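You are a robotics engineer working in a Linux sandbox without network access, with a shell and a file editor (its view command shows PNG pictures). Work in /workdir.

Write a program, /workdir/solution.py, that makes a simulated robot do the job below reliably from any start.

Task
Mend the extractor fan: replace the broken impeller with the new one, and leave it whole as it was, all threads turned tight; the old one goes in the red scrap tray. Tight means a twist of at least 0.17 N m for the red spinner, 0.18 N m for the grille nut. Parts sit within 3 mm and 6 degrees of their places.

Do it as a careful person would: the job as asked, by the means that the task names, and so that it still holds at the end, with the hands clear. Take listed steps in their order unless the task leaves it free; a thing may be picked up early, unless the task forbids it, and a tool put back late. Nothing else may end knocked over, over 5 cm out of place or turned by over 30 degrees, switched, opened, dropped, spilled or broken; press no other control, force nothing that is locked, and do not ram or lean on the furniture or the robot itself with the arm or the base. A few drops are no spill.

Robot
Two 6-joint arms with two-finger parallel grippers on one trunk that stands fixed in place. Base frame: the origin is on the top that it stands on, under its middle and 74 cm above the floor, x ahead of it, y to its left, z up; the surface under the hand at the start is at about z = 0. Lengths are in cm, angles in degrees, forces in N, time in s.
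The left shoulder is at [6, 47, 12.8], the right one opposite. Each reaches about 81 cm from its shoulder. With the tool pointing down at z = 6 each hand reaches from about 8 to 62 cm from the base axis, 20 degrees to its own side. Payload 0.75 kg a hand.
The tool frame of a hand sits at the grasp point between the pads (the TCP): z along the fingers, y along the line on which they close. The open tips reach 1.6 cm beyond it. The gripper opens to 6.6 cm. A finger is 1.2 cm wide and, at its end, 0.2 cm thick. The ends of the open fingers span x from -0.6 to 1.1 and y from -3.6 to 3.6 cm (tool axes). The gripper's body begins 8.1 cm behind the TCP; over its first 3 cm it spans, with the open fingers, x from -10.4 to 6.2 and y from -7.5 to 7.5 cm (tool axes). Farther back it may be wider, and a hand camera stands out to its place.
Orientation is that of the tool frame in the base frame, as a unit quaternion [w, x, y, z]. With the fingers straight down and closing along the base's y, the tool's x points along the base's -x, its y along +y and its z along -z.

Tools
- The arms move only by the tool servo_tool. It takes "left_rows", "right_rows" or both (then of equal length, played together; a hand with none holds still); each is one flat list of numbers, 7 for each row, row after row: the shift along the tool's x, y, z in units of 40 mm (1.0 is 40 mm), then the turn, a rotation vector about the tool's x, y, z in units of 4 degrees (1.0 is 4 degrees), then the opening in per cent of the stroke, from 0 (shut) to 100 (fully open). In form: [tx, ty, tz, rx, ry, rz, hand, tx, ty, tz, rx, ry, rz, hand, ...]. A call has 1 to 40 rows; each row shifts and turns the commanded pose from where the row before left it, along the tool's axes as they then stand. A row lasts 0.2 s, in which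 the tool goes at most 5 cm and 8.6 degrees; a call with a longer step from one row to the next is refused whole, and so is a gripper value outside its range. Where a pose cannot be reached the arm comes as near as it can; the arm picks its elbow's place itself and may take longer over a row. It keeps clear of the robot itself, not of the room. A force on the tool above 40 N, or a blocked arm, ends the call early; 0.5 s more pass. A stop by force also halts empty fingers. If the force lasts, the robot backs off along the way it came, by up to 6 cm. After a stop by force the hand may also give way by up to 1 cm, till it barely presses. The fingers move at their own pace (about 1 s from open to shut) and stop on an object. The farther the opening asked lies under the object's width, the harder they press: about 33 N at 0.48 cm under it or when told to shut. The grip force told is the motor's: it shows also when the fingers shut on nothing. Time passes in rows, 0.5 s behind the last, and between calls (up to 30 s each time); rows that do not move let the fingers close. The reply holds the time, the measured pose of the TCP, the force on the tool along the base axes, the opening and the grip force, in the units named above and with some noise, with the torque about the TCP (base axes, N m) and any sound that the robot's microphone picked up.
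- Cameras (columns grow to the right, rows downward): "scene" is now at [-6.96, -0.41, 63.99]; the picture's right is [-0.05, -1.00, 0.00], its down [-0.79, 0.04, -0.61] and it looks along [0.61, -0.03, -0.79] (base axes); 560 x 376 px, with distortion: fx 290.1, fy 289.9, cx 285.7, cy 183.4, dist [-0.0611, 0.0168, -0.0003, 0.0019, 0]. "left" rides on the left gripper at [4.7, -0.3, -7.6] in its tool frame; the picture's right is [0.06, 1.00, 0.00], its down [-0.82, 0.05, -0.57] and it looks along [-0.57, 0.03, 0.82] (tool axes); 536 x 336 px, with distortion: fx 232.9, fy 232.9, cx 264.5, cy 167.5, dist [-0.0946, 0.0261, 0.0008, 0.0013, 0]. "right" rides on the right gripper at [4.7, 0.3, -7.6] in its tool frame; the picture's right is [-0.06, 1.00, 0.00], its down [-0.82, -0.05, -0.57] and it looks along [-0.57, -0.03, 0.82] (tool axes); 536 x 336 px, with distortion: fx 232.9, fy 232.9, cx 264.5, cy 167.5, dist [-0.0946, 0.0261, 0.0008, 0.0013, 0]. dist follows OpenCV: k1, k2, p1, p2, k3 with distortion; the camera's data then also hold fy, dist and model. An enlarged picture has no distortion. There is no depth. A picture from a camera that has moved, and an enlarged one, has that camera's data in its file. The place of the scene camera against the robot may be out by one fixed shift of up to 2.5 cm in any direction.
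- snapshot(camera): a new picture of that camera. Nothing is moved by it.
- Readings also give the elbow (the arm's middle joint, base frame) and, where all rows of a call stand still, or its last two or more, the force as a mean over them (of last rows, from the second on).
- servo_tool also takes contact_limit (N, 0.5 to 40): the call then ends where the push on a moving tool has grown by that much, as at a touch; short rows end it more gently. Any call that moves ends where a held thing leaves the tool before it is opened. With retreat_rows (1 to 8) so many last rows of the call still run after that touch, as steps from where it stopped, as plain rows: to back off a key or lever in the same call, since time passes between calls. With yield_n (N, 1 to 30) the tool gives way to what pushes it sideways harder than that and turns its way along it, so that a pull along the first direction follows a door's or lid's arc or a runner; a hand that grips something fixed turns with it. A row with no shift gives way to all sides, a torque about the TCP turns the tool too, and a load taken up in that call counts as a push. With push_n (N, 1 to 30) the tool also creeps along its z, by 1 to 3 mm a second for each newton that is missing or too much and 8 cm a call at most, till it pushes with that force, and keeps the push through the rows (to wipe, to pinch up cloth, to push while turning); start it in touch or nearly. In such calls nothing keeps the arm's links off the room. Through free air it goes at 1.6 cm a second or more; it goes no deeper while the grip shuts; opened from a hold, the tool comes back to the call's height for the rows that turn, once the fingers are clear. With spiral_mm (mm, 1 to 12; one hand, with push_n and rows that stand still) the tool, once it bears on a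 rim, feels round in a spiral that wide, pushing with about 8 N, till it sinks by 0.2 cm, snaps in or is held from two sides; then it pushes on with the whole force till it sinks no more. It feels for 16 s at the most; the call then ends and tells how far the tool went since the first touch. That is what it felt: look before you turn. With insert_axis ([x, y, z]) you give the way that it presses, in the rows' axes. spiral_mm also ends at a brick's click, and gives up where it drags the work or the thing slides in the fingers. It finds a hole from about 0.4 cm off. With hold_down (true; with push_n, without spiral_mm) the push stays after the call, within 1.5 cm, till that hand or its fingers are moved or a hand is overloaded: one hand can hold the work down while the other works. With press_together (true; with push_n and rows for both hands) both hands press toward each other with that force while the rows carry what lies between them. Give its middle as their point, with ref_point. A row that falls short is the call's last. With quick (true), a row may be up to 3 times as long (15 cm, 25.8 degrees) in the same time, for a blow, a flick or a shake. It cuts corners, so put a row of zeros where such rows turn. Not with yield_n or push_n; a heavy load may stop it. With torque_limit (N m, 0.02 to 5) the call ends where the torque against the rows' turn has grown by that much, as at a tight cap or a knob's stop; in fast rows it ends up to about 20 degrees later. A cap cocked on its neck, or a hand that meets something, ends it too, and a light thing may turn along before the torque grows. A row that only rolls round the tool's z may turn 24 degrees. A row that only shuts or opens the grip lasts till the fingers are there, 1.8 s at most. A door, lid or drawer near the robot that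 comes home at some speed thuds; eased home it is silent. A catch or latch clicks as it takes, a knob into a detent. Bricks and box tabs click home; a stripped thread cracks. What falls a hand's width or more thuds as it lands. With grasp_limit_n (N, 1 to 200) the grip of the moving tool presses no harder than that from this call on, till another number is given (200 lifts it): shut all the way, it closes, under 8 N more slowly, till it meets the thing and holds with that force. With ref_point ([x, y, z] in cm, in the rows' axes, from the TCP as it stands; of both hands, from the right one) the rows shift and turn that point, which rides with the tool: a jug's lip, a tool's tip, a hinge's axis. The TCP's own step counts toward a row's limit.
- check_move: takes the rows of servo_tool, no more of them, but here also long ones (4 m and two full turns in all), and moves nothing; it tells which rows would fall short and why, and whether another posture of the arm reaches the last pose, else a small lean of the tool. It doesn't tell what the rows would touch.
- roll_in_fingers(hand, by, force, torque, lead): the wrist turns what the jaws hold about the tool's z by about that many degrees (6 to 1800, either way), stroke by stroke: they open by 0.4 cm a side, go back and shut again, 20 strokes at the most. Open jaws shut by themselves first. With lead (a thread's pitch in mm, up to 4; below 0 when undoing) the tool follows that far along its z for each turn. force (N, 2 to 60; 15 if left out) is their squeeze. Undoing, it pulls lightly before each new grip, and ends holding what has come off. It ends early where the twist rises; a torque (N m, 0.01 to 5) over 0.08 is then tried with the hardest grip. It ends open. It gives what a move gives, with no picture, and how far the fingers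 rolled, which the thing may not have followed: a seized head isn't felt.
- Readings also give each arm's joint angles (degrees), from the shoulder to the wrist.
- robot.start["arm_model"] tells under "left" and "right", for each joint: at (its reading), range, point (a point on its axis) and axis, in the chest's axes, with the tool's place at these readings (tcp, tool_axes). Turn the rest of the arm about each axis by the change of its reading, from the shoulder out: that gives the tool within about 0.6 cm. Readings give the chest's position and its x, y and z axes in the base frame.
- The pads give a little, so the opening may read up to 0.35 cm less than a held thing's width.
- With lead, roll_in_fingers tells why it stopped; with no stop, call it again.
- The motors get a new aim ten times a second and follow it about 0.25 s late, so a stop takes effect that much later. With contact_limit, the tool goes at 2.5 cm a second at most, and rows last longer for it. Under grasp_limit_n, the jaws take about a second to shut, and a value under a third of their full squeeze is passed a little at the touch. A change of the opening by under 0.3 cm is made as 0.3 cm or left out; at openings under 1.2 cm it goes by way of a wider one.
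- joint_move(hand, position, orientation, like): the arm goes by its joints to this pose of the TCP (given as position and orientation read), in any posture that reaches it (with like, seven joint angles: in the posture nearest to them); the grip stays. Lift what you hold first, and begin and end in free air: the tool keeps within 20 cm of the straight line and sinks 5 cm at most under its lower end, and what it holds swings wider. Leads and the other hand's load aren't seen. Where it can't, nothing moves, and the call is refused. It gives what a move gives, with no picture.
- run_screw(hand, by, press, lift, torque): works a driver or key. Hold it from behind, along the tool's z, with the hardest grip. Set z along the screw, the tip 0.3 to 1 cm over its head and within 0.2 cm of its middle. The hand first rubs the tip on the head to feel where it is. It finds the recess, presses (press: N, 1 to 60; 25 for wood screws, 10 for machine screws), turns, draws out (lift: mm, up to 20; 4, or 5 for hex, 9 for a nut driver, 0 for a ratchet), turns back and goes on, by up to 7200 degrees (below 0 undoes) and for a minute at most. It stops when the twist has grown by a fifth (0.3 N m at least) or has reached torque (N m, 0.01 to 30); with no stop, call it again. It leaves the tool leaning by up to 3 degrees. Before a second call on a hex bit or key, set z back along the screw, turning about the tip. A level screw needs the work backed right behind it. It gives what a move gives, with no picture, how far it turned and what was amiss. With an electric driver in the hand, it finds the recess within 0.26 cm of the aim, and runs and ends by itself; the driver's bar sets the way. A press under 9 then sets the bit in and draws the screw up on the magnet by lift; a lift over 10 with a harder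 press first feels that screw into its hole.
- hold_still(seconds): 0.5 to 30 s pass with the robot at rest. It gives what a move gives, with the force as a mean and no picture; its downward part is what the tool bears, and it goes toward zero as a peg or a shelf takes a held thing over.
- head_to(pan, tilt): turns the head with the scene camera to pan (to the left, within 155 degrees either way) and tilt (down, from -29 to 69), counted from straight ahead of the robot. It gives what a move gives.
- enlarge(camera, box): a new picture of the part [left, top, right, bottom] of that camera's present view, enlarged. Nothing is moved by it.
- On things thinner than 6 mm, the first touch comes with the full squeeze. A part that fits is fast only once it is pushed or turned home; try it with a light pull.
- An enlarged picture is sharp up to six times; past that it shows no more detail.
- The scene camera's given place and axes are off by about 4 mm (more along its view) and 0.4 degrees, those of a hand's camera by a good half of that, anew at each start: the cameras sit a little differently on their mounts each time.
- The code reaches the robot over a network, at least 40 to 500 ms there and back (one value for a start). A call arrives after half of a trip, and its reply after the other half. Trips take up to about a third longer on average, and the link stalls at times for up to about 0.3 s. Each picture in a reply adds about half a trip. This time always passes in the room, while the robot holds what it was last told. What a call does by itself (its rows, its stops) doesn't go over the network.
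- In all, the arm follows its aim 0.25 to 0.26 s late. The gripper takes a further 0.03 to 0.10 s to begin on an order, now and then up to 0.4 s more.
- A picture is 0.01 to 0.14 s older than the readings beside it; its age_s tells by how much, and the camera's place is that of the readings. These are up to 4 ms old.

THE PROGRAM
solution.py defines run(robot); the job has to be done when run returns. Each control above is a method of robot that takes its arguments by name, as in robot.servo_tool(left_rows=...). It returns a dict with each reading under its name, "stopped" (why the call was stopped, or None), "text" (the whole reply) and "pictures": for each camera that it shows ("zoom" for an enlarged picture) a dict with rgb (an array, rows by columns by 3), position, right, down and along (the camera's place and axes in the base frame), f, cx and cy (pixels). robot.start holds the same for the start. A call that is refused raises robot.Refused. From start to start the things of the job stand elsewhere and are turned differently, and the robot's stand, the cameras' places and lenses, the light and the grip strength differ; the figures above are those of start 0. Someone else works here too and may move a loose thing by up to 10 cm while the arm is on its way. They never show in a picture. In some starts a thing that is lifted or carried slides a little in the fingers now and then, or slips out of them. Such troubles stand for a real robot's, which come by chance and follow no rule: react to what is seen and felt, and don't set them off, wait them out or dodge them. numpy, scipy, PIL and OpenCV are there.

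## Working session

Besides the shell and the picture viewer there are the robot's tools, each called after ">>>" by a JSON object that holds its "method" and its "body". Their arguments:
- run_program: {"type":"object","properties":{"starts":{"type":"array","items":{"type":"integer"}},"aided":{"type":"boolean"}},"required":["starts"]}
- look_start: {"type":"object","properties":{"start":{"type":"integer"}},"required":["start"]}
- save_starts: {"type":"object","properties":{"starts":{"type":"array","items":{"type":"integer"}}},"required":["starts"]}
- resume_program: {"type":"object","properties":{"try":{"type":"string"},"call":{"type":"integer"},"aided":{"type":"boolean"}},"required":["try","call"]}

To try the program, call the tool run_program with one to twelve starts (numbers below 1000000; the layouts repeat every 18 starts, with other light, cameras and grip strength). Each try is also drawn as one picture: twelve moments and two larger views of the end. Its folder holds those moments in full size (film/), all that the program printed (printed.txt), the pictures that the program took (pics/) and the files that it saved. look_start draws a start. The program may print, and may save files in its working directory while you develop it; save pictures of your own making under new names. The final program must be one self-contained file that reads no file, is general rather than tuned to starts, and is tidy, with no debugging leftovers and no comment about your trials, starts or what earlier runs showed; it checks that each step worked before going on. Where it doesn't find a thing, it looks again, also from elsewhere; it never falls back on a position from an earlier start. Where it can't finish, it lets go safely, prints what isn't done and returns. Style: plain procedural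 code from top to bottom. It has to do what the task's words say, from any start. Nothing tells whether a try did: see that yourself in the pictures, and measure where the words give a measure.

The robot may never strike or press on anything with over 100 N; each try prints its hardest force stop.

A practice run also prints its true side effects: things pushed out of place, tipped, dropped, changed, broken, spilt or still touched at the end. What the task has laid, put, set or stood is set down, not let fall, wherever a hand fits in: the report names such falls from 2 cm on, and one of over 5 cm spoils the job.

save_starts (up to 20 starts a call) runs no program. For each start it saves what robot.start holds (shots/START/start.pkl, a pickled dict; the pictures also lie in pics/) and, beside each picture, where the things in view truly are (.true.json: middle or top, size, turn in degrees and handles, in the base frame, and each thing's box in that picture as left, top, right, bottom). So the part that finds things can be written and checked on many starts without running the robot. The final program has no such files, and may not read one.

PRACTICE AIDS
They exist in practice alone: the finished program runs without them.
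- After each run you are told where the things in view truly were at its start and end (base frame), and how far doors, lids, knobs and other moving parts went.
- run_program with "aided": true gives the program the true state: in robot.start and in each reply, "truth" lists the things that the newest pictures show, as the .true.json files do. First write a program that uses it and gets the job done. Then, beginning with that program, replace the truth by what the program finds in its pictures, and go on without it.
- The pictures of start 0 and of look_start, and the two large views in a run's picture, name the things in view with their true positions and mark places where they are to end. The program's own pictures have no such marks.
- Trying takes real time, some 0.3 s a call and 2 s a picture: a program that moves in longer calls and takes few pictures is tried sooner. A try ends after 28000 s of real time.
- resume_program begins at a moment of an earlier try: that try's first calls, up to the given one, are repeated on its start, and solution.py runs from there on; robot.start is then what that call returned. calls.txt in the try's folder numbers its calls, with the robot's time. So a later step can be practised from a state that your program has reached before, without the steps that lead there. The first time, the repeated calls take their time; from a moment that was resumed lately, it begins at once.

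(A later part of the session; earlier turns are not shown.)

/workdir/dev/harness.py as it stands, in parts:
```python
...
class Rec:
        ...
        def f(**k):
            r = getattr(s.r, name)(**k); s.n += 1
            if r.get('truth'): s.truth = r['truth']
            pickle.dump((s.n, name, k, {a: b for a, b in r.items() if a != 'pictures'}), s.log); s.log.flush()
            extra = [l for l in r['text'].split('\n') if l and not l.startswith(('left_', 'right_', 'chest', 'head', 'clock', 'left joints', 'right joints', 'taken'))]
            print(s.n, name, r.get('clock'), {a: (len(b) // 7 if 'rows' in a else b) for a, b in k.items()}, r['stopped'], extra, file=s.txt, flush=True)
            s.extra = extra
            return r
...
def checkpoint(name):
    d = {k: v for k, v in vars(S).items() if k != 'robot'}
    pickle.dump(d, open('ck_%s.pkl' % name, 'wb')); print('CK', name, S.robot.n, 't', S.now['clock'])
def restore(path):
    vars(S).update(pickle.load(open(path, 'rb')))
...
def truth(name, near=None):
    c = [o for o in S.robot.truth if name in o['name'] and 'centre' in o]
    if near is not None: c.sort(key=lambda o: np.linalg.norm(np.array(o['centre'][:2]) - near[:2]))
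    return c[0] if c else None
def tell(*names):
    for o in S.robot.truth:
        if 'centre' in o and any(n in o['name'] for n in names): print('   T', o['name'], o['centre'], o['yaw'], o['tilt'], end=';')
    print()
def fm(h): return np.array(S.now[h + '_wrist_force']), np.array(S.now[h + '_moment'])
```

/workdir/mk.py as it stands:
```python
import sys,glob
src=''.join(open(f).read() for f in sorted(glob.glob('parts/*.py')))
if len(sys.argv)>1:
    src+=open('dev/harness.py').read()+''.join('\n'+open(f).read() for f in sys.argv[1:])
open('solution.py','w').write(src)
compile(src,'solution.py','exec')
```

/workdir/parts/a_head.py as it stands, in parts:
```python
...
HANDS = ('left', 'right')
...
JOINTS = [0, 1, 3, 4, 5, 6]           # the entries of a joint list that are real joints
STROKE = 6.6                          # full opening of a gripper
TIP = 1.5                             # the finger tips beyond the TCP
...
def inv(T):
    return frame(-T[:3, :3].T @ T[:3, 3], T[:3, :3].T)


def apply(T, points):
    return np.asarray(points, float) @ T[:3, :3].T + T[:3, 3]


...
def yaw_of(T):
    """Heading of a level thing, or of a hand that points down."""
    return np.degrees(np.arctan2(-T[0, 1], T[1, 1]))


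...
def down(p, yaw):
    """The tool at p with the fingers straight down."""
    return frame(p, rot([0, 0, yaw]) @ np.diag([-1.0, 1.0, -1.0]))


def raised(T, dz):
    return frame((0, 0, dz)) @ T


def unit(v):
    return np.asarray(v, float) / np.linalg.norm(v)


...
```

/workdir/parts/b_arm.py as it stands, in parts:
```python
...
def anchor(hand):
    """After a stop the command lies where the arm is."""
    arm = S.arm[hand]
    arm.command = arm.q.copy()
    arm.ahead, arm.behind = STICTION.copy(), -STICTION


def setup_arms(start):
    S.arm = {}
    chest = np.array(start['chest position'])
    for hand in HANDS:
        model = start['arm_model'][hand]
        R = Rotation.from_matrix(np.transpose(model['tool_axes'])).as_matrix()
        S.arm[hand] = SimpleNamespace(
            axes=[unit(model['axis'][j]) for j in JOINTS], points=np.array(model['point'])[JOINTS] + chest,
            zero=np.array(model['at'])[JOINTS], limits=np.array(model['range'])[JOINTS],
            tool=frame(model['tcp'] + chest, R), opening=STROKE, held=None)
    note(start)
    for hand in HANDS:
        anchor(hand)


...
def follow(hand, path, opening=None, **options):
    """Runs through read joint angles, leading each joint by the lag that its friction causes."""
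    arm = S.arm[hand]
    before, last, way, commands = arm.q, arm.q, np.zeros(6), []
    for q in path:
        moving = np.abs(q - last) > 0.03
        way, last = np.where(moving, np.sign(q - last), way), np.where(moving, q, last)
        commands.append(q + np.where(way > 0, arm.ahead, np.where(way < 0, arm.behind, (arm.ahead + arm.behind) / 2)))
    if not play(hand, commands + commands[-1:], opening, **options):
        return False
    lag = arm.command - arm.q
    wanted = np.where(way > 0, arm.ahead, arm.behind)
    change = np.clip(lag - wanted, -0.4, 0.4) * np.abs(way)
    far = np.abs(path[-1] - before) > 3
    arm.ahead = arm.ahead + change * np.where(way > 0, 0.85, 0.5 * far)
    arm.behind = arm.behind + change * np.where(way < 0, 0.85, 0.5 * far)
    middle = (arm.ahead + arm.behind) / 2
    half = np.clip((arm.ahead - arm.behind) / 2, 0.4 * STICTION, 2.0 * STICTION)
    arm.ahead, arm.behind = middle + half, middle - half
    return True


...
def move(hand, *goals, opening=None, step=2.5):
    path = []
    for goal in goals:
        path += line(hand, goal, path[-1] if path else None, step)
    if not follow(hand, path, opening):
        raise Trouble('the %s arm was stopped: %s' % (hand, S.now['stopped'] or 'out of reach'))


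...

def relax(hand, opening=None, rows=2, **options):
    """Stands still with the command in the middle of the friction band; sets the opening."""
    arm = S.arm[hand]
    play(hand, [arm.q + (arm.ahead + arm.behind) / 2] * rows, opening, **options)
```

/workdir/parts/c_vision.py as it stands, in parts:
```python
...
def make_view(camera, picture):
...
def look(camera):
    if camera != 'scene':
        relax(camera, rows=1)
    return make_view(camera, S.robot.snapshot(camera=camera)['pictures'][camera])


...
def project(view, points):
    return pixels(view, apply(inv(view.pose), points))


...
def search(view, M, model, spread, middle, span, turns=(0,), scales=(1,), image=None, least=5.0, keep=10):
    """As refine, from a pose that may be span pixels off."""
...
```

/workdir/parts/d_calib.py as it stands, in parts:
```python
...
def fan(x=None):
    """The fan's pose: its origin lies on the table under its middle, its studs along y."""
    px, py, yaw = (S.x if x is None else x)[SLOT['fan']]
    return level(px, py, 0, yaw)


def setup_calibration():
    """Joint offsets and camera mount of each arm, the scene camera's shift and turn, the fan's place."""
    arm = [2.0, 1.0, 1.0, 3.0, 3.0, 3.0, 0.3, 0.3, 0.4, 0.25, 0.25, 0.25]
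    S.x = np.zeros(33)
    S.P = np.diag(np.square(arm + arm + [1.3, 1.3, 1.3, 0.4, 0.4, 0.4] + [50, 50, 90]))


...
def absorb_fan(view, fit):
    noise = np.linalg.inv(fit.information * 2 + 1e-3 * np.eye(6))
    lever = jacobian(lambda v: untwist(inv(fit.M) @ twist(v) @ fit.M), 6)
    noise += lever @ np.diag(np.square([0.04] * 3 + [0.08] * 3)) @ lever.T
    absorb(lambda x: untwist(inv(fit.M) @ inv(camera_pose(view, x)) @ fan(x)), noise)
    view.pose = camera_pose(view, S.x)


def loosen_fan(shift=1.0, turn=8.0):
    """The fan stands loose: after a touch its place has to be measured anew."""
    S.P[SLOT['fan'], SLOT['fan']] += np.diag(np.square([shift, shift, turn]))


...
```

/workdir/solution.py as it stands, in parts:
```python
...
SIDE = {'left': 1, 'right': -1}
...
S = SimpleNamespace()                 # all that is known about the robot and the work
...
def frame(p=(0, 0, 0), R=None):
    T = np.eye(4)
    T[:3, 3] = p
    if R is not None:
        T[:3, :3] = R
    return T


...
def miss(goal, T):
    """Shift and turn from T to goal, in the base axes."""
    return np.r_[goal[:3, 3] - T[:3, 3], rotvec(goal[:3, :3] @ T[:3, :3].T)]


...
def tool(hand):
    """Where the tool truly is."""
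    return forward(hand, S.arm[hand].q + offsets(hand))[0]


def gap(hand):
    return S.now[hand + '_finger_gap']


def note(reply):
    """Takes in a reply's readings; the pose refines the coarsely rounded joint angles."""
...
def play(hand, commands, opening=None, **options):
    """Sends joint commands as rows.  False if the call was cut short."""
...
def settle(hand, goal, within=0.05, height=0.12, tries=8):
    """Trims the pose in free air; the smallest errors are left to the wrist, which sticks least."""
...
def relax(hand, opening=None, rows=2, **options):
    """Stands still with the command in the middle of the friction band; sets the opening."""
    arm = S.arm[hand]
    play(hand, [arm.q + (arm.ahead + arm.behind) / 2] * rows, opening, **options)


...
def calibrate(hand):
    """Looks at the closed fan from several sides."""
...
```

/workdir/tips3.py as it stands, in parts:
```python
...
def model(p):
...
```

```bash
cd /workdir
cat > dev/e2.py <<'EOF'
def roll(h, by, opening=None, rate=20, **k):
    arm = S.arm[h]; n = int(abs(by) / rate) + 1
    e = np.array([0, 0, 0, 0, 0, -SIDE[h] * by])
    return play(h, [arm.command + e * (i + 1) / n for i in range(n)] + [arm.command + e], opening, **k)
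def run(robot):
    S.robot = robot = Rec(robot)
    restore('/workdir/runs/007_start14/ck_nut.pkl'); note(robot.start); robot.n = 31
    h = 'left'; arm = S.arm[h]
    T0 = tool(h)
    roll(h, 130, 3.6); print(arm.q, miss(T0, tool(h)))
    relax(h, 0, 8); print(gap(h), S.now[h + '_gripper_force'], miss(T0, tool(h)), fm(h))
    for k in range(10):
        roll(h, -0.7); print(round(arm.command[5] - arm.q[5], 2), round(arm.q[5], 2), fm(h)[1][2], end=' | ')
    robot.snapshot(camera=h); tell('housing', 'nut')
    roll(h, -263)
    for k in range(22):
        print(k, round(arm.command[5] - arm.q[5], 2), gap(h), miss(T0, tool(h))[:5], *fm(h), end='')
        robot.snapshot(camera=h); n = truth('nut', T0[:3, 3]); f = truth('housing'); print(n['centre'], n['yaw'], n['tilt'], f['centre'], f['yaw'], f['tilt'], robot.extra[:-1])
        if k % 3 == 2: checkpoint('s%d' % k)
        relax(h, 3.5, 3)
        roll(h, 270)
        z = n['centre'][2] - 10.3 + T0[2, 3]
        if z - tool(h)[2, 3] > 0.15: settle(h, frame([T0[0, 3], T0[1, 3], z], tool(h)[:3, :3]))
        relax(h, 0, 4)
        roll(h, -270)
        if n['centre'][2] > 11.4: break
EOF
python3 mk.py dev/e2.py
```

```text
(no output)
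```

>>> {"method": "resume_program", "body": {"try": "007_start14", "call": 31, "aided": true}}

```text
start 14: the program ran to its end; ended at 292 s after 124 calls; force stops 0; side effects: none; picture: runs/008_start14/film.png
truly, at the start (base frame, cm): extractor fan housing middle [22.5, 0.6, 5.8], turned -74.0 degrees; new impeller middle [21.5, -15.0, 2.0], turned -90.0 degrees; dust filter middle [22.5, 0.6, 8.2], turned -74.0 degrees; fan grille middle [22.5, 0.6, 9.2], turned -74.0 degrees; grille nut middle [20.7, 6.7, 10.3], turned -74.0 degrees; grille nut middle [24.3, -5.5, 10.3], turned -74.0 degrees; red scrap tray top [31.9, -26.0, 1.1], turned -90.0 degrees; red scrap tray middle [31.9, -26.0, 1.8], turned -90.0 degrees; grey work board middle [26.1, 1.1, 0.8], turned -90.0 degrees; leaflet middle [52.5, 12.5, 13.3], turned -90.0 degrees
truly, at the end (base frame, cm): extractor fan housing middle [27.2, 2.1, 5.7], turned -88.0 degrees; new impeller middle [21.5, -15.0, 2.0], turned -90.0 degrees; dust filter middle [27.2, 2.2, 8.1], turned -87.0 degrees; fan grille middle [27.2, 2.1, 9.2], turned -88.0 degrees; grille nut middle [26.9, 8.5, 10.9], turned -73.0 degrees; grille nut middle [27.5, -4.3, 10.3], turned -88.0 degrees; red scrap tray top [32.0, -26.0, 1.1], turned -90.0 degrees; grey work board middle [26.1, 1.0, 0.8], turned -90.0 degrees; leaflet middle [52.5, 12.5, 13.3], turned -90.0 degrees; red scrap tray middle [32.0, -26.0, 1.8], turned -90.0 degrees; white laundry tray middle [33.0, 52.5, 2.3], turned -90.0 degrees; orange t-shirt middle [33.3, 53.4, 3.8], its own corners (two of the hem, then the upper outer ends) [[27.4, 52.8, 0.5], [31.7, 53.2, 0.5], [36.5, 43.3, 0.5], [28.8, 60.9, 0.7]], the middle of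 its top edge [42.1, 52.3, 0.5], 21% lying open
3] [ 0.13 -0.29 -0.11][22.3, 7.5, 10.7] 166.0 1 [23.1, 1.1, 5.8] -82.0 1 []
5 1.1 2.31 [-2.33 -0.69 -0.77  1.02 -2.53] [ 0.8 -0.7 -2.7] [ 0.04 -0.23 -0.1 ][22.9, 7.8, 10.8] 78.0 1 [23.8, 1.4, 5.8] -82.0 1 []
CK s5 71 t 112.4
6 1.3 2.48 [-2.77 -0.82 -0.79  1.14 -3.37] [ 0.4 -2.7  2.8] [ 0.09 -0.41 -0.11][23.4, 7.6, 10.9] -29.0 1 [24.5, 1.3, 5.8] -79.0 1 []
7 0.99 2.41 [-3.33 -1.06 -0.92  1.52 -3.78] [ 0.3 -1.3 -0.6] [ 0.09 -0.36 -0.11][23.9, 8.0, 11.0] -124.0 1 [25.3, 1.7, 5.9] -76.0 1 []
8 0.71 2.34 [-3.73 -1.16 -1.03  1.71 -4.86] [ 1.3 -2.2 -1.1] [ 0.04 -0.09 -0.07][24.3, 8.0, 11.0] 142.0 7 [25.7, 1.8, 5.8] -77.0 0 []
CK s8 86 t 143.9
9 0.3 2.31 [-4.09 -1.3  -1.15  1.94 -5.62] [-0.7 -0.6  0.6] [ 0.05 -0.05 -0.06][24.7, 8.1, 11.0] 43.0 6 [26.2, 1.8, 5.8] -77.0 0 []
10 0.81 2.31 [-4.57 -1.47 -1.25  2.28 -6.54] [-0.3 -0.4  0.8] [ 0.06 -0.1  -0.05][25.2, 8.3, 11.0] -47.0 7 [26.4, 1.9, 5.8] -79.0 0 []
11 0.49 2.31 [-4.66 -1.68 -1.23  1.95 -7.08] [ 0.2 -0.7  1. ] [ 0.2   0.05 -0.1 ][25.3, 8.3, 11.0] -135.0 7 [26.4, 2.0, 5.8] -80.0 0 []
CK s11 101 t 175.5
12 0.8 2.31 [-5.09 -1.86 -1.35  2.24 -7.85] [ 1.1 -2.  -0.2] [ 0.1  -0.1  -0.08][25.7, 8.6, 11.0] 136.0 8 [26.5, 2.2, 5.8] -83.0 0 []
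13 0.57 2.31 [-5.47 -2.11 -1.4   2.25 -8.6 ] [-1.  -0.1  0.3] [-0.01 -0.15 -0.06][26.1, 8.7, 11.1] 47.0 8 [26.6, 2.3, 5.8] -85.0 0 []
14 0.87 2.31 [-6.07 -2.36 -1.56  2.5  -9.77] [ 2.  -2.7  1.9] [ 0.17 -0.05 -0.1 ][26.6, 9.1, 11.1] -42.0 8 [27.0, 2.7, 5.8] -86.0 0 []
CK s14 116 t 207.2
15 0.41 0.0 [ -6.6   -2.67  -2.     2.97 -10.98] [ 1.5 -1.3  2.3] [ 0.03  0.06 -0.1 ][26.9, 8.5, 10.9] -73.0 0 [27.2, 2.1, 5.7] -88.0 0 []
16 0.31 0.0 [ -7.02  -2.96  -1.9    2.84 -11.82] [ 0.9 -1.3 -1. ] [-0.01 -0.08 -0.05][26.9, 8.5, 10.9] -73.0 0 [27.2, 2.1, 5.7] -88.0 0 []
17 -0.01 0.0 [ -7.42  -3.23  -1.8    2.65 -12.73] [-0.9  0.5 -1.4] [ 0.01  0.05 -0.11][26.9, 8.5, 10.9] -73.0 0 [27.2, 2.1, 5.7] -88.0 0 []
CK s17 131 t 238.7
18 0.51 0.0 [ -7.8   -3.34  -1.83   2.79 -13.92] [-0.2 -1.9  0.1] [-0.02 -0.08 -0.02][26.9, 8.5, 10.9] -73.0 0 [27.2, 2.1, 5.7] -88.0 0 []
19 0.75 0.0 [ -8.13  -3.58  -1.77   2.52 -15.16] [ 0.4 -1.6 -0.4] [ 0.01 -0.08 -0.07][26.9, 8.5, 10.9] -73.0 0 [27.2, 2.1, 5.7] -88.0 0 []
20 0.01 0.0 [ -8.29  -3.85  -1.58   1.95 -16.23] [ 0.6 -0.6 -0.8] [-0.07  0.01 -0.05][26.9, 8.5, 10.9] -73.0 0 [27.2, 2.1, 5.7] -88.0 0 []
CK s20 146 t 270.4
21 1.03 0.0 [ -8.56  -4.01  -1.51   1.72 -17.78] [ 1.3 -2.4 -0.5] [ 0.01 -0.02 -0.06][26.9, 8.5, 10.9] -73.0 0 [27.2, 2.1, 5.7] -88.0 0 []
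```

```bash
cd /workdir; head -12 runs/008_start14/printed.txt | cut -c1-330; cat > rd.py <<'EOF'
import pickle,zlib,glob,numpy as np,cv2
from types import SimpleNamespace
def calls(run):
    f=open(f'runs/{run}/calls.pkl','rb'); out=[]
    while True:
        try: out.append(pickle.load(f))
        except EOFError: return out
def view(path):
    v=SimpleNamespace(**pickle.loads(zlib.decompress(open(path,'rb').read())))
    v.grey=cv2.GaussianBlur(v.rgb.astype(np.float32).mean(2),(0,0),0.6); return v
EOF
python3 -c "
from rd import *
np.set_printoptions(suppress=True,linewidth=200,precision=2)
import pickle
d=pickle.load(open('runs/007_start14/ck_nut.pkl','rb')); a=d['arm']['left']; print(a.q,a.command-a.q,a.ahead,a.behind)
for n,name,k,r in calls('008_start14')[:32]:
    if name=='servo_tool':
        R=np.array(k['left_rows']).reshape(-1,7); print(n,len(R),R[:,:6].sum(0)*4,R[0,6].round(),r['left_position'],r['left_joint angles'])
"
```

```text
[ 69.22  15.16  91.46   3.01  71.67 -57.81] [ -0.04   0.12  -0.03   0.24  -0.01 129.51]
2.41 32.7 [ -0.03   0.01  -0.04   0.18  -0.37 129.49] (array([ 0.2, -0.5,  0.1]), array([-0.04, -0.1 , -0.07]))
0.11 -57.2 -0.13 | 0.53 -56.92 -0.14 | 0.52 -56.21 -0.11 | 0.21 -55.2 -0.09 | 0.43 -54.72 -0.1 | 0.91 -54.51 -0.12 | 0.39 -53.28 -0.06 | 0.4 -52.59 -0.13 | 0.32 -51.82 -0.12 | 0.2 -50.99 -0.11 |    T extractor fan housing [22.5, 0.6, 5.8] -72.0 0;   T grille nut [20.5, 6.6, 10.3] -65.0 0;   T grille nut [24.5, -5.5, 10.3] -72.0 
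0 0.0 2.38 [ 0.1   0.1  -0.12 -0.09 -0.06] [-1.9  1.7  0.6] [ 0.04 -0.31 -0.09][20.6, 6.8, 10.4] 162.0 0 [22.5, 0.7, 5.8] -73.0 0 []
1 0.67 2.34 [-0.32 -0.01 -0.21  0.33 -0.2 ] [-0.5 -1.4  1. ] [ 0.32 -0.3  -0.14][21.0, 7.0, 10.4] 72.0 0 [22.6, 0.8, 5.8] -75.0 0 []
2 0.82 2.38 [-0.66 -0.2  -0.33  0.16 -0.66] [-0.1 -0.6  0.4] [ 0.22 -0.35 -0.13][21.3, 7.2, 10.5] -17.0 1 [22.7, 0.9, 5.8] -78.0 1 []
CK s2 56 t 80.5
3 0.49 2.34 [-1.09 -0.33 -0.52  0.33 -1.2 ] [-0.5 -1.   0.3] [ 0.18 -0.2  -0.11][21.7, 7.3, 10.7] -106.0 1 [22.8, 1.0, 5.8] -79.0 1 []
4 0.71 2.34 [-1.66 -0.47 -0.64  0.55 -1.94] [-0.3 -2.   0.3] [ 0.13 -0.29 -0.11][22.3, 7.5, 10.7] 166.0 1 [23.1, 1.1, 5.8] -82.0 1 []
5 1.1 2.31 [-2.33 -0.69 -0.77  1.02 -2.53] [ 0.8 -0.7 -2.7] [ 0.04 -0.23 -0.1 ][22.9, 7.8, 10.8] 78.0 1 [23.8, 1.4, 5.8] -82.0 1 []
CK s5 71 t 112.4
6 1.3 2.48 [-2.77 -0.82 -0.79  1.14 -3.37] [ 0.4 -2.7  2.8] [ 0.09 -0.41 -0.11][23.4, 7.6, 10.9] -29.0 1 [24.5, 1.3, 5.8] -79.0 1 []
[69.21 15.18 91.47  3.03 71.99 71.7 ] [-0.06 -0.18 -0.03  0.32 -0.11  0.02] [0.2  0.42 0.33 0.48 0.19 0.32] [-0.39 -0.83 -0.4   0.15  0.01 -0.29]
32 8 [  0.    -0.01   0.     0.11   0.   130.  ] 55.0 [20.31, 6.5, 11.69] [69.2, 15.2, 0.0, 91.5, 3.0, 71.7, -57.8]
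33 8 [-0.01  0.05 -0.04 -0.15 -0.07 -0.5 ] 0.0 [20.3, 6.6, 11.68] [69.2, 15.1, 0.0, 91.5, 3.0, 72.0, -57.8]
34 2 [-0.   0.   0.  -0.  -0.  -0.7] 0.0 [20.26, 6.57, 11.69] [69.3, 15.1, 0.0, 91.5, 2.9, 71.9, -57.2]
35 2 [-0.   0.   0.  -0.  -0.  -0.7] 0.0 [20.24, 6.55, 11.7] [69.3, 15.1, 0.0, 91.5, 3.0, 71.9, -56.9]
36 2 [-0.   0.   0.  -0.  -0.  -0.7] 0.0 [20.21, 6.52, 11.71] [69.3, 15.1, 0.0, 91.5, 3.1, 71.9, -56.2]
37 2 [-0.   0.   0.  -0.  -0.  -0.7] 0.0 [20.2, 6.5, 11.71] [69.3, 15.1, 0.0, 91.5, 3.1, 71.8, -55.2]
38 2 [-0.   0.   0.  -0.  -0.  -0.7] 0.0 [20.2, 6.5, 11.72] [69.3, 15.1, 0.0, 91.5, 3.1, 71.8, -54.7]
39 2 [-0.   0.   0.  -0.  -0.  -0.7] 0.0 [20.15, 6.48, 11.75] [69.3, 15.1, 0.0, 91.5, 3.2, 71.8, -54.5]
40 2 [-0.   0.   0.  -0.  -0.  -0.7] 0.0 [20.17, 6.5, 11.74] [69.3, 15.1, 0.0, 91.5, 3.1, 71.8, -53.3]
41 2 [-0.   0.   0.  -0.  -0.  -0.7] 0.0 [20.15, 6.48, 11.75] [69.3, 15.1, 0.0, 91.5, 3.1, 71.7, -52.6]
42 2 [-0.   0.   0.  -0.  -0.  -0.7] 0.0 [20.14, 6.47, 11.75] [69.4, 15.1, 0.0, 91.5, 3.0, 71.7, -51.8]
43 2 [-0.   0.   0.  -0.  -0.  -0.7] 0.0 [20.14, 6.48, 11.75] [69.4, 15.1, 0.0, 91.5, 3.0, 71.7, -51.0]
45 15 [   0.      0.03    0.     -0.21   -0.   -263.  ] 0.0 [20.15, 6.53, 11.78] [69.2, 15.1, 0.0, 91.4, 3.3, 71.9, 174.8]
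47 3 [0. 0. 0. 0. 0. 0.] 53.0 [20.3, 6.58, 11.77] [69.0, 15.1, 0.0, 91.4, 3.5, 71.9, 174.9]
48 15 [  0.01  -0.03   0.     0.22   0.   270.  ] 53.0 [20.44, 6.57, 11.8] [68.9, 15.1, 0.0, 91.4, 3.3, 71.8, -94.5]
49 4 [ 0.28  0.03 -0.03 -0.14  0.05 -1.02] 0.0 [20.41, 6.61, 11.8] [68.8, 15.0, 0.0, 91.4, 3.5, 72.0, -94.4]
50 15 [   0.      0.03    0.     -0.22   -0.   -270.  ] 0.0 [20.58, 6.64, 11.87] [68.7, 14.9, 0.0, 91.5, 3.2, 71.6, 174.8]
52 3 [-0.   -0.15 -0.08  0.08  0.25  0.52] 53.0 [20.71, 6.6, 11.88] [68.5, 14.8, 0.0, 91.5, 3.5, 71.5, 174.8]
53 15 [  0.01  -0.03   0.     0.22   0.   270.  ] 53.0 [20.74, 6.69, 11.9] [68.4, 14.8, 0.0, 91.6, 3.4, 71.7, -94.4]
54 4 [ 0.17 -0.03 -0.04 -0.03 -0.15 -1.15] 0.0 [20.79, 6.72, 11.9] [68.2, 14.8, 0.0, 91.6, 3.6, 71.7, -94.4]
55 15 [   0.      0.03    0.     -0.22   -0.   -270.  ] 0.0 [20.95, 6.81, 12.0] [68.0, 14.7, 0.0, 91.6, 3.7, 71.7, 174.8]
57 3 [-0.02 -0.22 -0.11 -0.24  0.12  0.32] 53.0 [21.13, 6.83, 11.99] [67.7, 14.7, 0.0, 91.6, 3.8, 71.7, 175.0]
58 15 [  0.01  -0.03   0.     0.22   0.   270.  ] 53.0 [21.11, 6.88, 12.0] [67.6, 14.6, 0.0, 91.6, 3.8, 71.8, -94.4]
59 4 [ 0.19 -0.04 -0.02  0.03 -0.14 -1.19] 0.0 [21.15, 6.93, 12.0] [67.5, 14.6, 0.0, 91.6, 4.1, 71.9, -94.5]
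60 15 [   0.      0.03    0.     -0.22   -0.   -270.  ] 0.0 [21.38, 6.92, 12.2] [67.2, 14.4, 0.0, 91.6, 4.0, 71.6, 175.1]
62 3 [ 0.07 -0.25 -0.21 -0.12  0.47  0.03] 53.0 [21.62, 7.05, 12.17] [66.8, 14.4, 0.0, 91.6, 4.3, 71.6, 175.1]
63 15 [  0.01  -0.03   0.     0.22   0.   270.  ] 53.0 [21.67, 7.03, 12.18] [66.7, 14.4, 0.0, 91.6, 4.2, 71.6, -94.1]
```

```bash
cd /workdir
python3 - <<'EOF'
s=open('parts/b_arm.py').read()
s=s.replace("""        R = Rotation.from_matrix(np.transpose(model['tool_axes'])).as_matrix()
        S.arm[hand] = SimpleNamespace(
            axes=[unit(model['axis'][j]) for j in JOINTS], points=np.array(model['point'])[JOINTS] + chest,
            zero=np.array(model['at'])[JOINTS], limits=np.array(model['range'])[JOINTS],
            tool=frame(model['tcp'] + chest, R), opening=STROKE, held=None)
""","""        T = frame(model['tcp'] + chest, Rotation.from_matrix(np.transpose(model['tool_axes'])).as_matrix())
        axes, points = [unit(model['axis'][j]) for j in JOINTS], np.array(model['point'])[JOINTS] + chest
        axes[5], points[5] = T[:3, 2] * np.sign(axes[5] @ T[:3, 2]), T[:3, 3]      # the last joint rolls the tool
        S.arm[hand] = SimpleNamespace(axes=axes, points=points, zero=np.array(model['at'])[JOINTS], tool=T,
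                                      limits=np.array(model['range'])[JOINTS], opening=STROKE, held=None)
""")
s=s.replace('''def relax(hand, opening=None, rows=2, **options):
    """Stands still with the command in the middle of the friction band; sets the opening."""
    arm = S.arm[hand]
    play(hand, [arm.q + (arm.ahead + arm.behind) / 2] * rows, opening, **options)
''','''def stay(hand, opening=None, rows=2, **options):
    """Stands at the last aim, with the command in the middle of the friction band; sets the opening."""
    arm = S.arm[hand]
    play(hand, [arm.aim + (arm.ahead + arm.behind) / 2] * rows, opening, **options)


def roll(hand, by, opening=None, rate=22.0, **options):
    """Turns the wrist alone, clockwise as seen from above."""
    arm = S.arm[hand]
    turn = np.r_[np.zeros(5), -SIDE[hand] * by]
    count = int(abs(by) / rate) + 1
    arm.aim = arm.aim + turn
    return play(hand, [arm.command + turn * (k + 1) / count for k in range(count)], opening, **options)
''')
s=s.replace("""    arm.command = arm.q.copy()
    arm.ahead""","""    arm.command, arm.aim = arm.q.copy(), arm.q.copy()
    arm.ahead""")
s=s.replace("""    lag = arm.command - arm.q
    wanted""","""    arm.aim = path[-1]
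    lag = arm.command - arm.q
    wanted""")
open('parts/b_arm.py','w').write(s)
s=open('parts/c_vision.py').read()
s=s.replace("relax(camera, rows=1)","stay(camera, rows=1)")
open('parts/c_vision.py','w').write(s)
EOF
cat > dev/e2.py <<'EOF'
def run(robot):
    S.robot = robot = Rec(robot)
    restore('/workdir/runs/007_start14/ck_nut.pkl'); note(robot.start); robot.n = 31
    for h in HANDS:
        a = S.arm[h]; a.axes[5] = a.tool[:3, 2] * np.sign(a.axes[5] @ a.tool[:3, 2]); a.points[5] = a.tool[:3, 3]; a.aim = a.q.copy()
    h = 'left'; arm = S.arm[h]
    T0 = tool(h)
    def step(by, n, **k):
        for i in range(n):
            roll(h, by, **k); m1 = fm(h)[1][2]; l1 = arm.command[5] - arm.q[5]
            robot.snapshot(camera=h); n_ = truth('nut', T0[:3, 3]); f = truth('housing')
            print('%.1f lag %.2f m %.2f nut %d fan %d %s' % (yaw_of(tool(h)), l1, m1, n_['yaw'], f['yaw'], '' if len(robot.extra) < 1 else robot.extra), end=' | ')
        print(miss(T0, tool(h)))
    step(2, 3); step(-2, 3)
    stay(h, 0, 6)
    step(-4, 5)
    step(2, 24)
    step(10, 3)
EOF
python3 mk.py dev/e2.py
```

```text
(no output)
```

>>> {"method": "resume_program", "body": {"try": "007_start14", "call": 31, "aided": true}}

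```text
start 14: the program ran to its end; ended at 87 s after 77 calls; force stops 0; side effects: vent nut0 is still touched; picture: runs/009_start14/film.png
truly, at the start (base frame, cm): extractor fan housing middle [22.5, 0.6, 5.8], turned -74.0 degrees; new impeller middle [21.5, -15.0, 2.0], turned -90.0 degrees; dust filter middle [22.5, 0.6, 8.2], turned -74.0 degrees; fan grille middle [22.5, 0.6, 9.2], turned -74.0 degrees; grille nut middle [20.7, 6.7, 10.3], turned -74.0 degrees; grille nut middle [24.3, -5.5, 10.3], turned -74.0 degrees; red scrap tray top [31.9, -26.0, 1.1], turned -90.0 degrees; red scrap tray middle [31.9, -26.0, 1.8], turned -90.0 degrees; grey work board middle [26.1, 1.1, 0.8], turned -90.0 degrees; leaflet middle [52.5, 12.5, 13.3], turned -90.0 degrees
truly, at the end (base frame, cm): extractor fan housing middle [19.0, 0.9, 5.8], turned -110.0 degrees; new impeller middle [21.5, -15.0, 2.0], turned -90.0 degrees; dust filter middle [19.0, 0.9, 8.2], turned -110.0 degrees; fan grille middle [19.0, 0.9, 9.2], turned -110.0 degrees; grille nut middle [21.2, 6.9, 10.3], turned -125.0 degrees; grille nut middle [16.8, -5.1, 10.3], turned -110.0 degrees; red scrap tray top [31.9, -26.0, 1.1], turned -90.0 degrees; grey work board middle [26.1, 1.1, 0.8], turned -90.0 degrees; red scrap tray middle [31.9, -26.0, 1.8], turned -90.0 degrees; leaflet middle [52.5, 12.5, 13.3], turned -90.0 degrees
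-1.7 lag -0.28 m 0.10 nut -74 fan -74  | -3.4 lag -0.58 m 0.06 nut -74 fan -74  | -5.4 lag -0.59 m 0.07 nut -74 fan -74  | [-0.02  0.07 -0.02  0.22  0.07  5.39]
-4.4 lag 0.52 m -0.10 nut -74 fan -74  | -2.4 lag 0.53 m -0.07 nut -74 fan -74  | -0.4 lag 0.61 m -0.10 nut -74 fan -74  | [ 0.04  0.05 -0.04  0.24 -0.2   0.46]
3.5 lag 0.51 m -0.13 nut -70 fan -70  | 7.6 lag 0.32 m -0.15 nut -66 fan -67  | 11.6 lag 0.33 m -0.12 nut -62 fan -66  | 15.6 lag 0.33 m -0.20 nut -58 fan -65  | 19.4 lag 0.51 m -0.16 nut -54 fan -65  | [  0.18   0.06  -0.05  -0.01  -0.12 -19.39]
18.6 lag -0.69 m 0.12 nut -54 fan -65  | 16.8 lag -0.88 m 0.11 nut -56 fan -66  | 14.6 lag -0.70 m 0.13 nut -57 fan -66  | 12.6 lag -0.67 m 0.14 nut -59 fan -66  | 10.7 lag -0.79 m 0.19 nut -61 fan -67  | 8.8 lag -0.79 m 0.17 nut -63 fan -67  | 6.8 lag -0.87 m 0.15 nut -64 fan -67  | 4.6 lag -0.58 m 0.19 nut -66 fan -67  | 2.9 lag -0.56 m 0.20 nut -68 fan -68  | 1.0 lag -0.80 m 0.23 nut -70 fan -68  | -1.1 lag -0.58 m 0.18 nut -72 fan -68  | -3.0 lag -0.66 m 0.21 nut -73 fan -69  | -4.9 lag -0.67 m 0.23 nut -75 fan -69  | -6.9 lag -0.70 m 0.18 nut -77 fan -70  | -9.0 lag -0.48 m 0.13 nut -79 fan -72  | -10.8 lag -0.60 m 0.24 nut -81 fan -73  | -12.7 lag -0.75 m 0.17 nut -83 fan -74  | -14.9 lag -0.58 m 0.08 nut -84 fan -76  | -16.7 lag -0.79 m 0.26 nut -86 fan -77  | -18.7 lag -0.77 m 0.28 nut -88 fan -78  | -20.8 lag -0.68 m 0.19 nut -90 fan -79  | -22.7 lag -0.67 m 0.30 nut -92 fan -79  | -24.4 lag -0.86 m 0.31 nut -94 fan -80  | -26.7 lag -0.57 m 0.25 nut -96 fan -82  | [-0.58 -0.15 -0.07  0.13  0.13 26.71]
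-36.2 lag -1.08 m 0.38 nut -105 fan -91  | -46.5 lag -0.88 m 0.25 nut -116 fan -100  | -56.6 lag -0.79 m 0.28 nut -125 fan -110  | [-0.47 -0.1  -0.06  0.17 -0.   56.57]
```

```bash
cd /workdir
cat > dev/e3.py <<'EOF'
def zoom(cam, P, half):
    v = S.last[cam]
    u = project(v, P); b = [int(u[0] - half * 1.5), int(u[1] - half), int(u[0] + half * 1.5), int(u[1] + half)]
    H, W = v.grey.shape
    b = [max(0, b[0]), max(0, b[1]), min(W, b[2]), min(H, b[3])]
    return make_view(cam, S.robot.enlarge(camera=cam, box=b)['pictures']['zoom'])
def L(cam):
    if not hasattr(S, 'last'): S.last = {}
    S.last[cam] = look(cam); return S.last[cam]
def seefan(h):
    loosen_fan()
    v = L(h); fit = search(v, inv(v.pose) @ fan(), grille_edges, [3, 3, 3, 10, 10, 10], [0, 0, 9.6], 30, (-16, -12, -8, -4, 0, 4, 8, 12, 16))
    absorb_fan(v, fit); print('fan', fit.share, S.x[30:33]); tell('housing')
def park(h, p, yaw=0):
    T = tool(h); hi = 16
    move(h, down([T[0, 3], T[1, 3], hi], yaw_of(T)), down([p[0], p[1], hi], yaw), down(np.add(p, [0, 0, 1.5]), yaw)); L(h)
    settle(h, down(np.add(p, [0, 0, 1.0]), yaw), 0.1)
    move(h, down(p, yaw), step=0.3); print('parked', miss(down(p, yaw), tool(h)))
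    stay(h, gap(h) + 1.5, 4)
    move(h, down(np.add(p, [0, 0, 4]), yaw)); L(h)
    move(h, down([p[0], p[1], hi], yaw))
def unscrew(h, P, strokes, way=1):
    arm = S.arm[h]
    for k in range(strokes):
        roll(h, way * 150 + SIDE[h] * arm.command[5], 3.6)
        settle(h, down(P, yaw_of(tool(h))), 0.08, 0.15, 4)
        stay(h, 0, 4)
        roll(h, -300 * way)
        print(k, gap(h), miss(down(P, yaw_of(tool(h))), tool(h)), fm(h)[1][2], end=' ')
        S.robot.snapshot(camera=h); n = truth('nut', P); f = truth('housing'); print(n['centre'], n['yaw'], n['tilt'], f['centre'], f['yaw'], f['tilt'])
        if k < strokes - 1: stay(h, 3.6, 3)
def run(robot):
    S.robot = robot = Rec(robot)
    setup_calibration(); setup_arms(robot.start)
    f = truth('housing')
    S.x[30:33] = f['centre'][:2] + [f['yaw'] + 90]
    move('right', down((22, -25, 18), 90), opening=3.0)
    L('scene'); zoom('scene', [22, -25, 27], 70)
    move('right', down((25, -32, 25), 0))
    calibrate('left')
    h = 'left'
    for side in (1, -1):
        nut = apply(fan(), [0, 6.4 * side, 9.6 + TIP + 0.3])
        move(h, down(nut + [0, 0, 4], 0), opening=4.2)
        seefan(h); nut = apply(fan(), [0, 6.4 * side, 9.6 + TIP + 0.3])
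        settle(h, down(nut + [0, 0, 3], 0))
        move(h, down(nut, 0), step=0.5)
        unscrew(h, nut, 9)
        move(h, raised(tool(h), 1.5), step=0.5); L(h); tell('nut', 'housing')
        park(h, [16, 30 + 3 * side, 0.7 + TIP + 0.3 - 0.6 + 0.35], 0); tell('nut')
        checkpoint('nut%d' % side)
    move(h, down(apply(fan(), [-3, 0, 17]), yaw_of(fan())), opening=3.5); seefan(h)
    G = down(apply(fan(), [0, 0, 9.6 + TIP + 0.3]), yaw_of(fan()))
    move(h, raised(G, 3)); settle(h, raised(G, 2.5)); L(h); move(h, G, step=0.5); settle(h, G); stay(h, 0, 5); print(gap(h)); L(h)
    checkpoint('grille')
    for dz in (1, 2, 3, 5):
        move(h, raised(G, dz), step=0.4); L(h); print(miss(raised(G, dz), tool(h))); tell('grille', 'housing', 'filter')
    park(h, [2, 22, G[2, 3] - 7.2], 0); tell('grille')
    move(h, down(apply(fan(), [-5, 0, 17]), 0)); L(h)
    move(h, down(apply(fan(), [0, 0, 14]), 60)); L(h)
    L('scene'); print([o for o in robot.truth if 'filter' in o['name'] or 'spinner' in o['name'] or 'broken' in o['name']])
    move(h, down([25, 25, 20], 0)); L('scene'); zoom('scene', apply(fan(), [0, 0, 7]), 40)
    checkpoint('open')
EOF
python3 mk.py dev/e3.py
```

```text
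(no output)
```

>>> {"method": "run_program", "body": {"starts": [7], "aided": true}}

```text
start 7: the program ran to its end; ended at 365 s after 236 calls; force stops 1, the hardest at 40 N; side effects: none; picture: runs/010_start7/film.png
truly, at the start (base frame, cm): extractor fan housing middle [26.4, 9.6, 5.8], turned -116.0 degrees; new impeller middle [34.4, -10.3, 2.0], turned 156.0 degrees; dust filter middle [26.4, 9.6, 8.2], turned -116.0 degrees; fan grille middle [26.4, 9.6, 9.2], turned -116.0 degrees; grille nut middle [29.2, 15.4, 10.3], turned -116.0 degrees; grille nut middle [23.5, 3.9, 10.3], turned -116.0 degrees; red scrap tray top [33.5, -23.8, 1.1], turned -90.0 degrees; grey work board middle [27.5, 3.2, 0.8], turned -90.0 degrees; leaflet middle [52.5, 12.5, 13.3], turned -90.0 degrees; red scrap tray middle [33.5, -23.8, 1.8], turned -90.0 degrees; orange t-shirt middle [33.3, 53.4, 3.8], its own corners (two of the hem, then the upper outer ends) [[27.4, 52.8, 0.5], [31.7, 53.2, 0.5], [36.5, 43.3, 0.5], [28.8, 60.9, 0.7]], the middle of its top edge [42.1, 52.3, 0.5], 21% lying open; white laundry tray middle [33.0, 52.5, 2.3], turned -90.0 degrees
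truly, at the end (base frame, cm): extractor fan housing middle [23.5, 9.6, 5.8], turned -84.0 degrees; new impeller middle [34.5, -10.3, 2.0], turned 156.0 degrees; dust filter middle [23.4, 9.7, 8.2], turned -83.0 degrees; fan grille middle [23.6, 9.8, 9.2], turned -84.0 degrees; grille nut middle [20.5, 31.7, 1.4], turned -31.0 degrees; grille nut middle [17.2, 27.4, 1.4], turned 174.0 degrees; red scrap tray top [33.5, -23.8, 1.1], turned -90.0 degrees; red scrap tray middle [33.5, -23.8, 1.8], turned -90.0 degrees; grey work board middle [27.5, 3.2, 0.8], turned -90.0 degrees; leaflet middle [52.5, 12.5, 13.3], turned -90.0 degrees; orange t-shirt middle [33.3, 53.4, 3.8], its own corners (two of the hem, then the upper outer ends) [[27.4, 52.8, 0.5], [31.7, 53.2, 0.5], [36.5, 43.3, 0.5], [28.8, 60.9, 0.7]], the middle of its top edge [42.1, 52.3, 0.5], 21% lying open; white laundry tray middle [33.0, 52.5, 2.3], turned -90.0 degrees; purple towel middle [54.9, 48.8, 2.2], its own corners [[57.3, 59.2, 0.3], [50.3, 45.5, 0.3], [52.7, 34.6, 0.3], [63.5, 57.3, 0.3]], 23% lying open
.8] -119.0 0
2 2.34 [ 0.38  0.48 -0.29  0.92  0.13  0.  ] -0.08 [23.5, 3.8, 10.7] 53.0 1 [26.4, 9.5, 5.8] -117.0 1
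3 2.5 [ 0.48  0.34 -0.23  0.53 -0.2  -0.  ] -0.07 [23.4, 3.8, 10.6] -10.0 0 [26.3, 9.4, 5.8] -118.0 0
4 2.3 [ 0.49  0.26  0.02  0.24 -0.3  -0.  ] -0.08 [23.3, 3.9, 10.7] -79.0 0 [26.3, 9.6, 5.8] -118.0 0
5 2.42 [ 0.69  0.51 -0.21  0.76 -0.36 -0.  ] -0.07 [23.2, 3.9, 10.9] -142.0 1 [26.1, 9.5, 5.8] -117.0 1
6 2.3 [ 0.67  0.4  -0.12  0.53 -0.31 -0.  ] -0.05 [23.2, 4.0, 11.0] 143.0 1 [26.1, 9.7, 5.8] -118.0 1
7 2.3 [ 0.62  0.42 -0.23  0.67 -0.36 -0.  ] -0.04 [23.2, 3.9, 11.0] 64.0 1 [25.9, 9.7, 5.8] -115.0 0
8 1.56 [ 0.18  0.99 -1.26  2.88  0.83  0.03] -0.13 [23.9, 4.4, 12.1] -105.0 3 [23.4, 10.2, 6.3] -84.0 6
   T extractor fan housing [23.5, 9.6, 5.8] -84.0 0;   T grille nut [15.3, 33.5, 1.4] -33.0 0;   T grille nut [24.0, 4.4, 13.8] -105.0 3;
parked [-0.05  0.11 -0.06  0.12 -0.15 -0.32]
   T grille nut [20.5, 31.7, 1.4] -31.0 0;   T grille nut [17.2, 27.4, 1.4] 174.0 0;
CK nut-1 183 t 304.1
fan 0.15816326530612246 [ 26.47  10.3  -10.97]
   T extractor fan housing [23.5, 9.6, 5.8] -84.0 0;
0.0
CK grille 202 t 325.8
[ 0.04  0.02  0.06 -0.16  0.06 -0.06]
   T extractor fan housing [23.5, 9.6, 5.8] -84.0 0;   T dust filter [23.4, 9.7, 8.2] -83.0 0;   T fan grille [23.6, 9.8, 9.2] -84.0 0;   T grille nut [20.5, 31.7, 1.4] -31.0 0;   T grille nut [17.2, 27.4, 1.4] 174.0 0;
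[-0.19  0.02  0.13 -0.02 -0.1   0.11]
   T extractor fan housing [23.5, 9.6, 5.8] -84.0 0;   T dust filter [23.4, 9.7, 8.2] -83.0 0;   T fan grille [23.6, 9.8, 9.2] -84.0 0;   T grille nut [20.5, 31.7, 1.4] -31.0 0;   T grille nut [17.2, 27.4, 1.4] 174.0 0;
[-0.04 -0.08 -0.14  0.2   0.13  0.07]
   T extractor fan housing [23.5, 9.6, 5.8] -84.0 0;   T dust filter [23.4, 9.7, 8.2] -83.0 0;   T fan grille [23.6, 9.8, 9.2] -84.0 0;   T grille nut [20.5, 31.7, 1.4] -31.0 0;   T grille nut [17.2, 27.4, 1.4] 174.0 0;
[ 0.05  0.09 -0.01 -0.02 -0.05 -0.29]
   T extractor fan housing [23.5, 9.6, 5.8] -84.0 0;   T dust filter [23.4, 9.7, 8.2] -83.0 0;   T fan grille [23.6, 9.8, 9.2] -84.0 0;   T grille nut [20.5, 31.7, 1.4] -31.0 0;   T grille nut [17.2, 27.4, 1.4] 174.0 0;
parked [ 0.02  0.04  0.16 -0.31  0.16 -0.12]
   T fan grille [23.6, 9.8, 9.2] -84.0 0;   T grille nut [20.5, 31.7, 1.4] -31.0 0;   T grille nut [17.2, 27.4, 1.4] 174.0 0;
[{'name': 'dust filter', 'centre': [23.4, 9.7, 8.2], 'size': [11.0, 11.0, 1.9], 'yaw': -83.0, 'tilt': 0, 'foot_top_z': [7.2, 9.1]}]
CK open 236 t 364.5
```

```bash
cd /workdir; head -32 runs/010_start7/printed.txt | cut -c1-200; cat > vm.py <<'EOF'
# vm.py run cols scale n1 n2 ... | a-b : montage of saved views
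import sys,glob
from rd import *
from PIL import Image, ImageDraw
run=sys.argv[1]; cols=int(sys.argv[2]); sc=float(sys.argv[3])
fs=sorted(glob.glob(f'runs/{run}/views/*.pkz')); sel=[]
for a in sys.argv[4:]:
    lo,hi=(a.split('-')*2)[:2]
    sel+=[f for f in fs if int(lo)<=int(f.split('/')[-1][:4])<=int(hi)]
w,h=int(560*sc),int(376*sc)
if all('scene' not in f for f in sel): w,h=int(536*sc),int(336*sc)
W=Image.new('RGB',(w*cols,h*((len(sel)+cols-1)//cols)))
for k,f in enumerate(sel):
    im=Image.fromarray(view(f).rgb); im=im.resize((int(im.width*sc),int(im.height*sc)),Image.LANCZOS)
    d=ImageDraw.Draw(im); d.rectangle([0,0,70,11],fill='black'); d.text((2,0),f.split('/')[-1][:-4],fill='yellow')
    W.paste(im,((k%cols)*w,(k//cols)*h))
W.save('tmp/a.png')
EOF
ls runs/010_start7/views | tr '\n' ' '
```

```text
cal left 0 0.9967637540453075 308 [ 0.53  1.9   9.23  4.69 -0.08 -1.16]
cal left 0 0.9880952380952381 249 [0.04 0.03 9.54 0.03 0.02 0.06]
cal left -70 1.0 280 [ 0.1   0.1   9.57  0.46 -0.1  -0.06]
cal left -35 1.0 230 [ 0.03 -0.04  9.61  0.12 -0.14  0.02]
cal left 35 1.0 283 [ 0.01  0.04  9.58 -0.1  -0.22 -0.03]
cal left 70 0.9876543209876543 240 [-0.03  0.    9.6   0.22 -0.37 -0.01]
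True [ 0.04 -0.25 -0.19  4.05 -2.18 -0.04 -0.13 -0.01 -0.26 -0.03 -0.23 -0.  ] [ 26.39   8.76 -27.47]
fan 1.0 [ 26.44   8.82 -27.36]
   T extractor fan housing [26.4, 9.6, 5.8] -116.0 0;
0 2.5 [ 0.06  0.02 -0.11 -0.12  0.14 -0.  ] -0.05 [29.2, 15.4, 10.4] -177.0 0 [26.4, 9.7, 5.8] -116.0 0
1 2.3 [-0.02 -0.1  -0.21 -0.06 -0.15  0.  ] -0.11 [29.3, 15.4, 10.5] 122.0 0 [26.4, 9.7, 5.8] -116.0 0
2 2.46 [ 0.05 -0.11 -0.05 -0.22 -0.18  0.  ] -0.1 [29.2, 15.5, 10.5] 62.0 0 [26.4, 9.7, 5.8] -116.0 0
3 2.46 [-0.   -0.06 -0.15 -0.04 -0.   -0.  ] -0.06 [29.3, 15.5, 10.6] 1.0 0 [26.4, 9.7, 5.8] -116.0 0
4 2.3 [-0.04 -0.04 -0.2   0.17  0.15  0.  ] -0.1 [29.3, 15.5, 10.7] -60.0 0 [26.5, 9.7, 5.8] -116.0 0
5 2.46 [-0.09 -0.18 -0.18 -0.15 -0.08  0.  ] -0.07 [29.3, 15.5, 10.8] -120.0 0 [26.5, 9.7, 5.8] -116.0 0
6 2.46 [-0.09 -0.16 -0.04 -0.09 -0.07  0.  ] -0.05 [29.3, 15.5, 10.9] 180.0 0 [26.5, 9.8, 5.8] -116.0 0
7 2.3 [-0.12 -0.13 -0.07  0.09 -0.   -0.  ] -0.03 [29.4, 15.5, 10.9] 119.0 0 [26.6, 9.8, 5.8] -116.0 0
8 2.42 [-0.23 -0.24 -0.11 -0.11 -0.03  0.  ] -0.06 [29.5, 15.5, 10.9] 60.0 0 [26.6, 9.8, 5.8] -117.0 0
   T extractor fan housing [26.6, 9.8, 5.8] -117.0 0;   T grille nut [29.4, 15.5, 12.4] 60.0 1;   T grille nut [23.8, 4.0, 10.3] -117.0 0;
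parked [-0.02  0.05 -0.14  0.13  0.02 -0.71]
   T grille nut [15.3, 33.5, 1.4] -33.0 0;   T grille nut [23.8, 4.0, 10.3] -117.0 0;
CK nut1 100 t 166.1
fan 0.9607843137254902 [ 26.64   9.   -27.65]
   T extractor fan housing [26.6, 9.8, 5.8] -117.0 0;
0 2.42 [ 0.28  0.32 -0.16  0.58 -0.08  0.  ] -0.05 [23.6, 3.9, 10.5] 180.0 0 [26.6, 9.5, 5.8] -119.0 0
1 2.38 [ 0.26  0.13 -0.08  0.18 -0.11 -0.  ] -0.08 [23.5, 4.0, 10.5] 113.0 0 [26.6, 9.6, 5.8] -119.0 0
2 2.34 [ 0.38  0.48 -0.29  0.92  0.13  0.  ] -0.08 [23.5, 3.8, 10.7] 53.0 1 [26.4, 9.5, 5.8] -117.0 1
3 2.5 [ 0.48  0.34 -0.23  0.53 -0.2  -0.  ] -0.07 [23.4, 3.8, 10.6] -10.0 0 [26.3, 9.4, 5.8] -118.0 0
4 2.3 [ 0.49  0.26  0.02  0.24 -0.3  -0.  ] -0.08 [23.3, 3.9, 10.7] -79.0 0 [26.3, 9.6, 5.8] -118.0 0
5 2.42 [ 0.69  0.51 -0.21  0.76 -0.36 -0.  ] -0.07 [23.2, 3.9, 10.9] -142.0 1 [26.1, 9.5, 5.8] -117.0 1
6 2.3 [ 0.67  0.4  -0.12  0.53 -0.31 -0.  ] -0.05 [23.2, 4.0, 11.0] 143.0 1 [26.1, 9.7, 5.8] -118.0 1
7 2.3 [ 0.62  0.42 -0.23  0.67 -0.36 -0.  ] -0.04 [23.2, 3.9, 11.0] 64.0 1 [25.9, 9.7, 5.8] -115.0 0
0002_scene.pkz 0003_scene.pkz 0007_left.pkz 0010_left.pkz 0013_left.pkz 0016_left.pkz 0019_left.pkz 0022_left.pkz 0025_left.pkz 0088_left.pkz 0091_left.pkz 0099_left.pkz 0103_left.pkz 0172_left.pkz 0175_left.pkz 0182_left.pkz 0186_left.pkz 0190_left.pkz 0202_left.pkz 0205_left.pkz 0208_left.pkz 0211_left.pkz 0214_left.pkz 0217_left.pkz 0225_left.pkz 0229_left.pkz 0232_left.pkz 0233_scene.pkz 0235_scene.pkz 0236_scene.pkz 
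```

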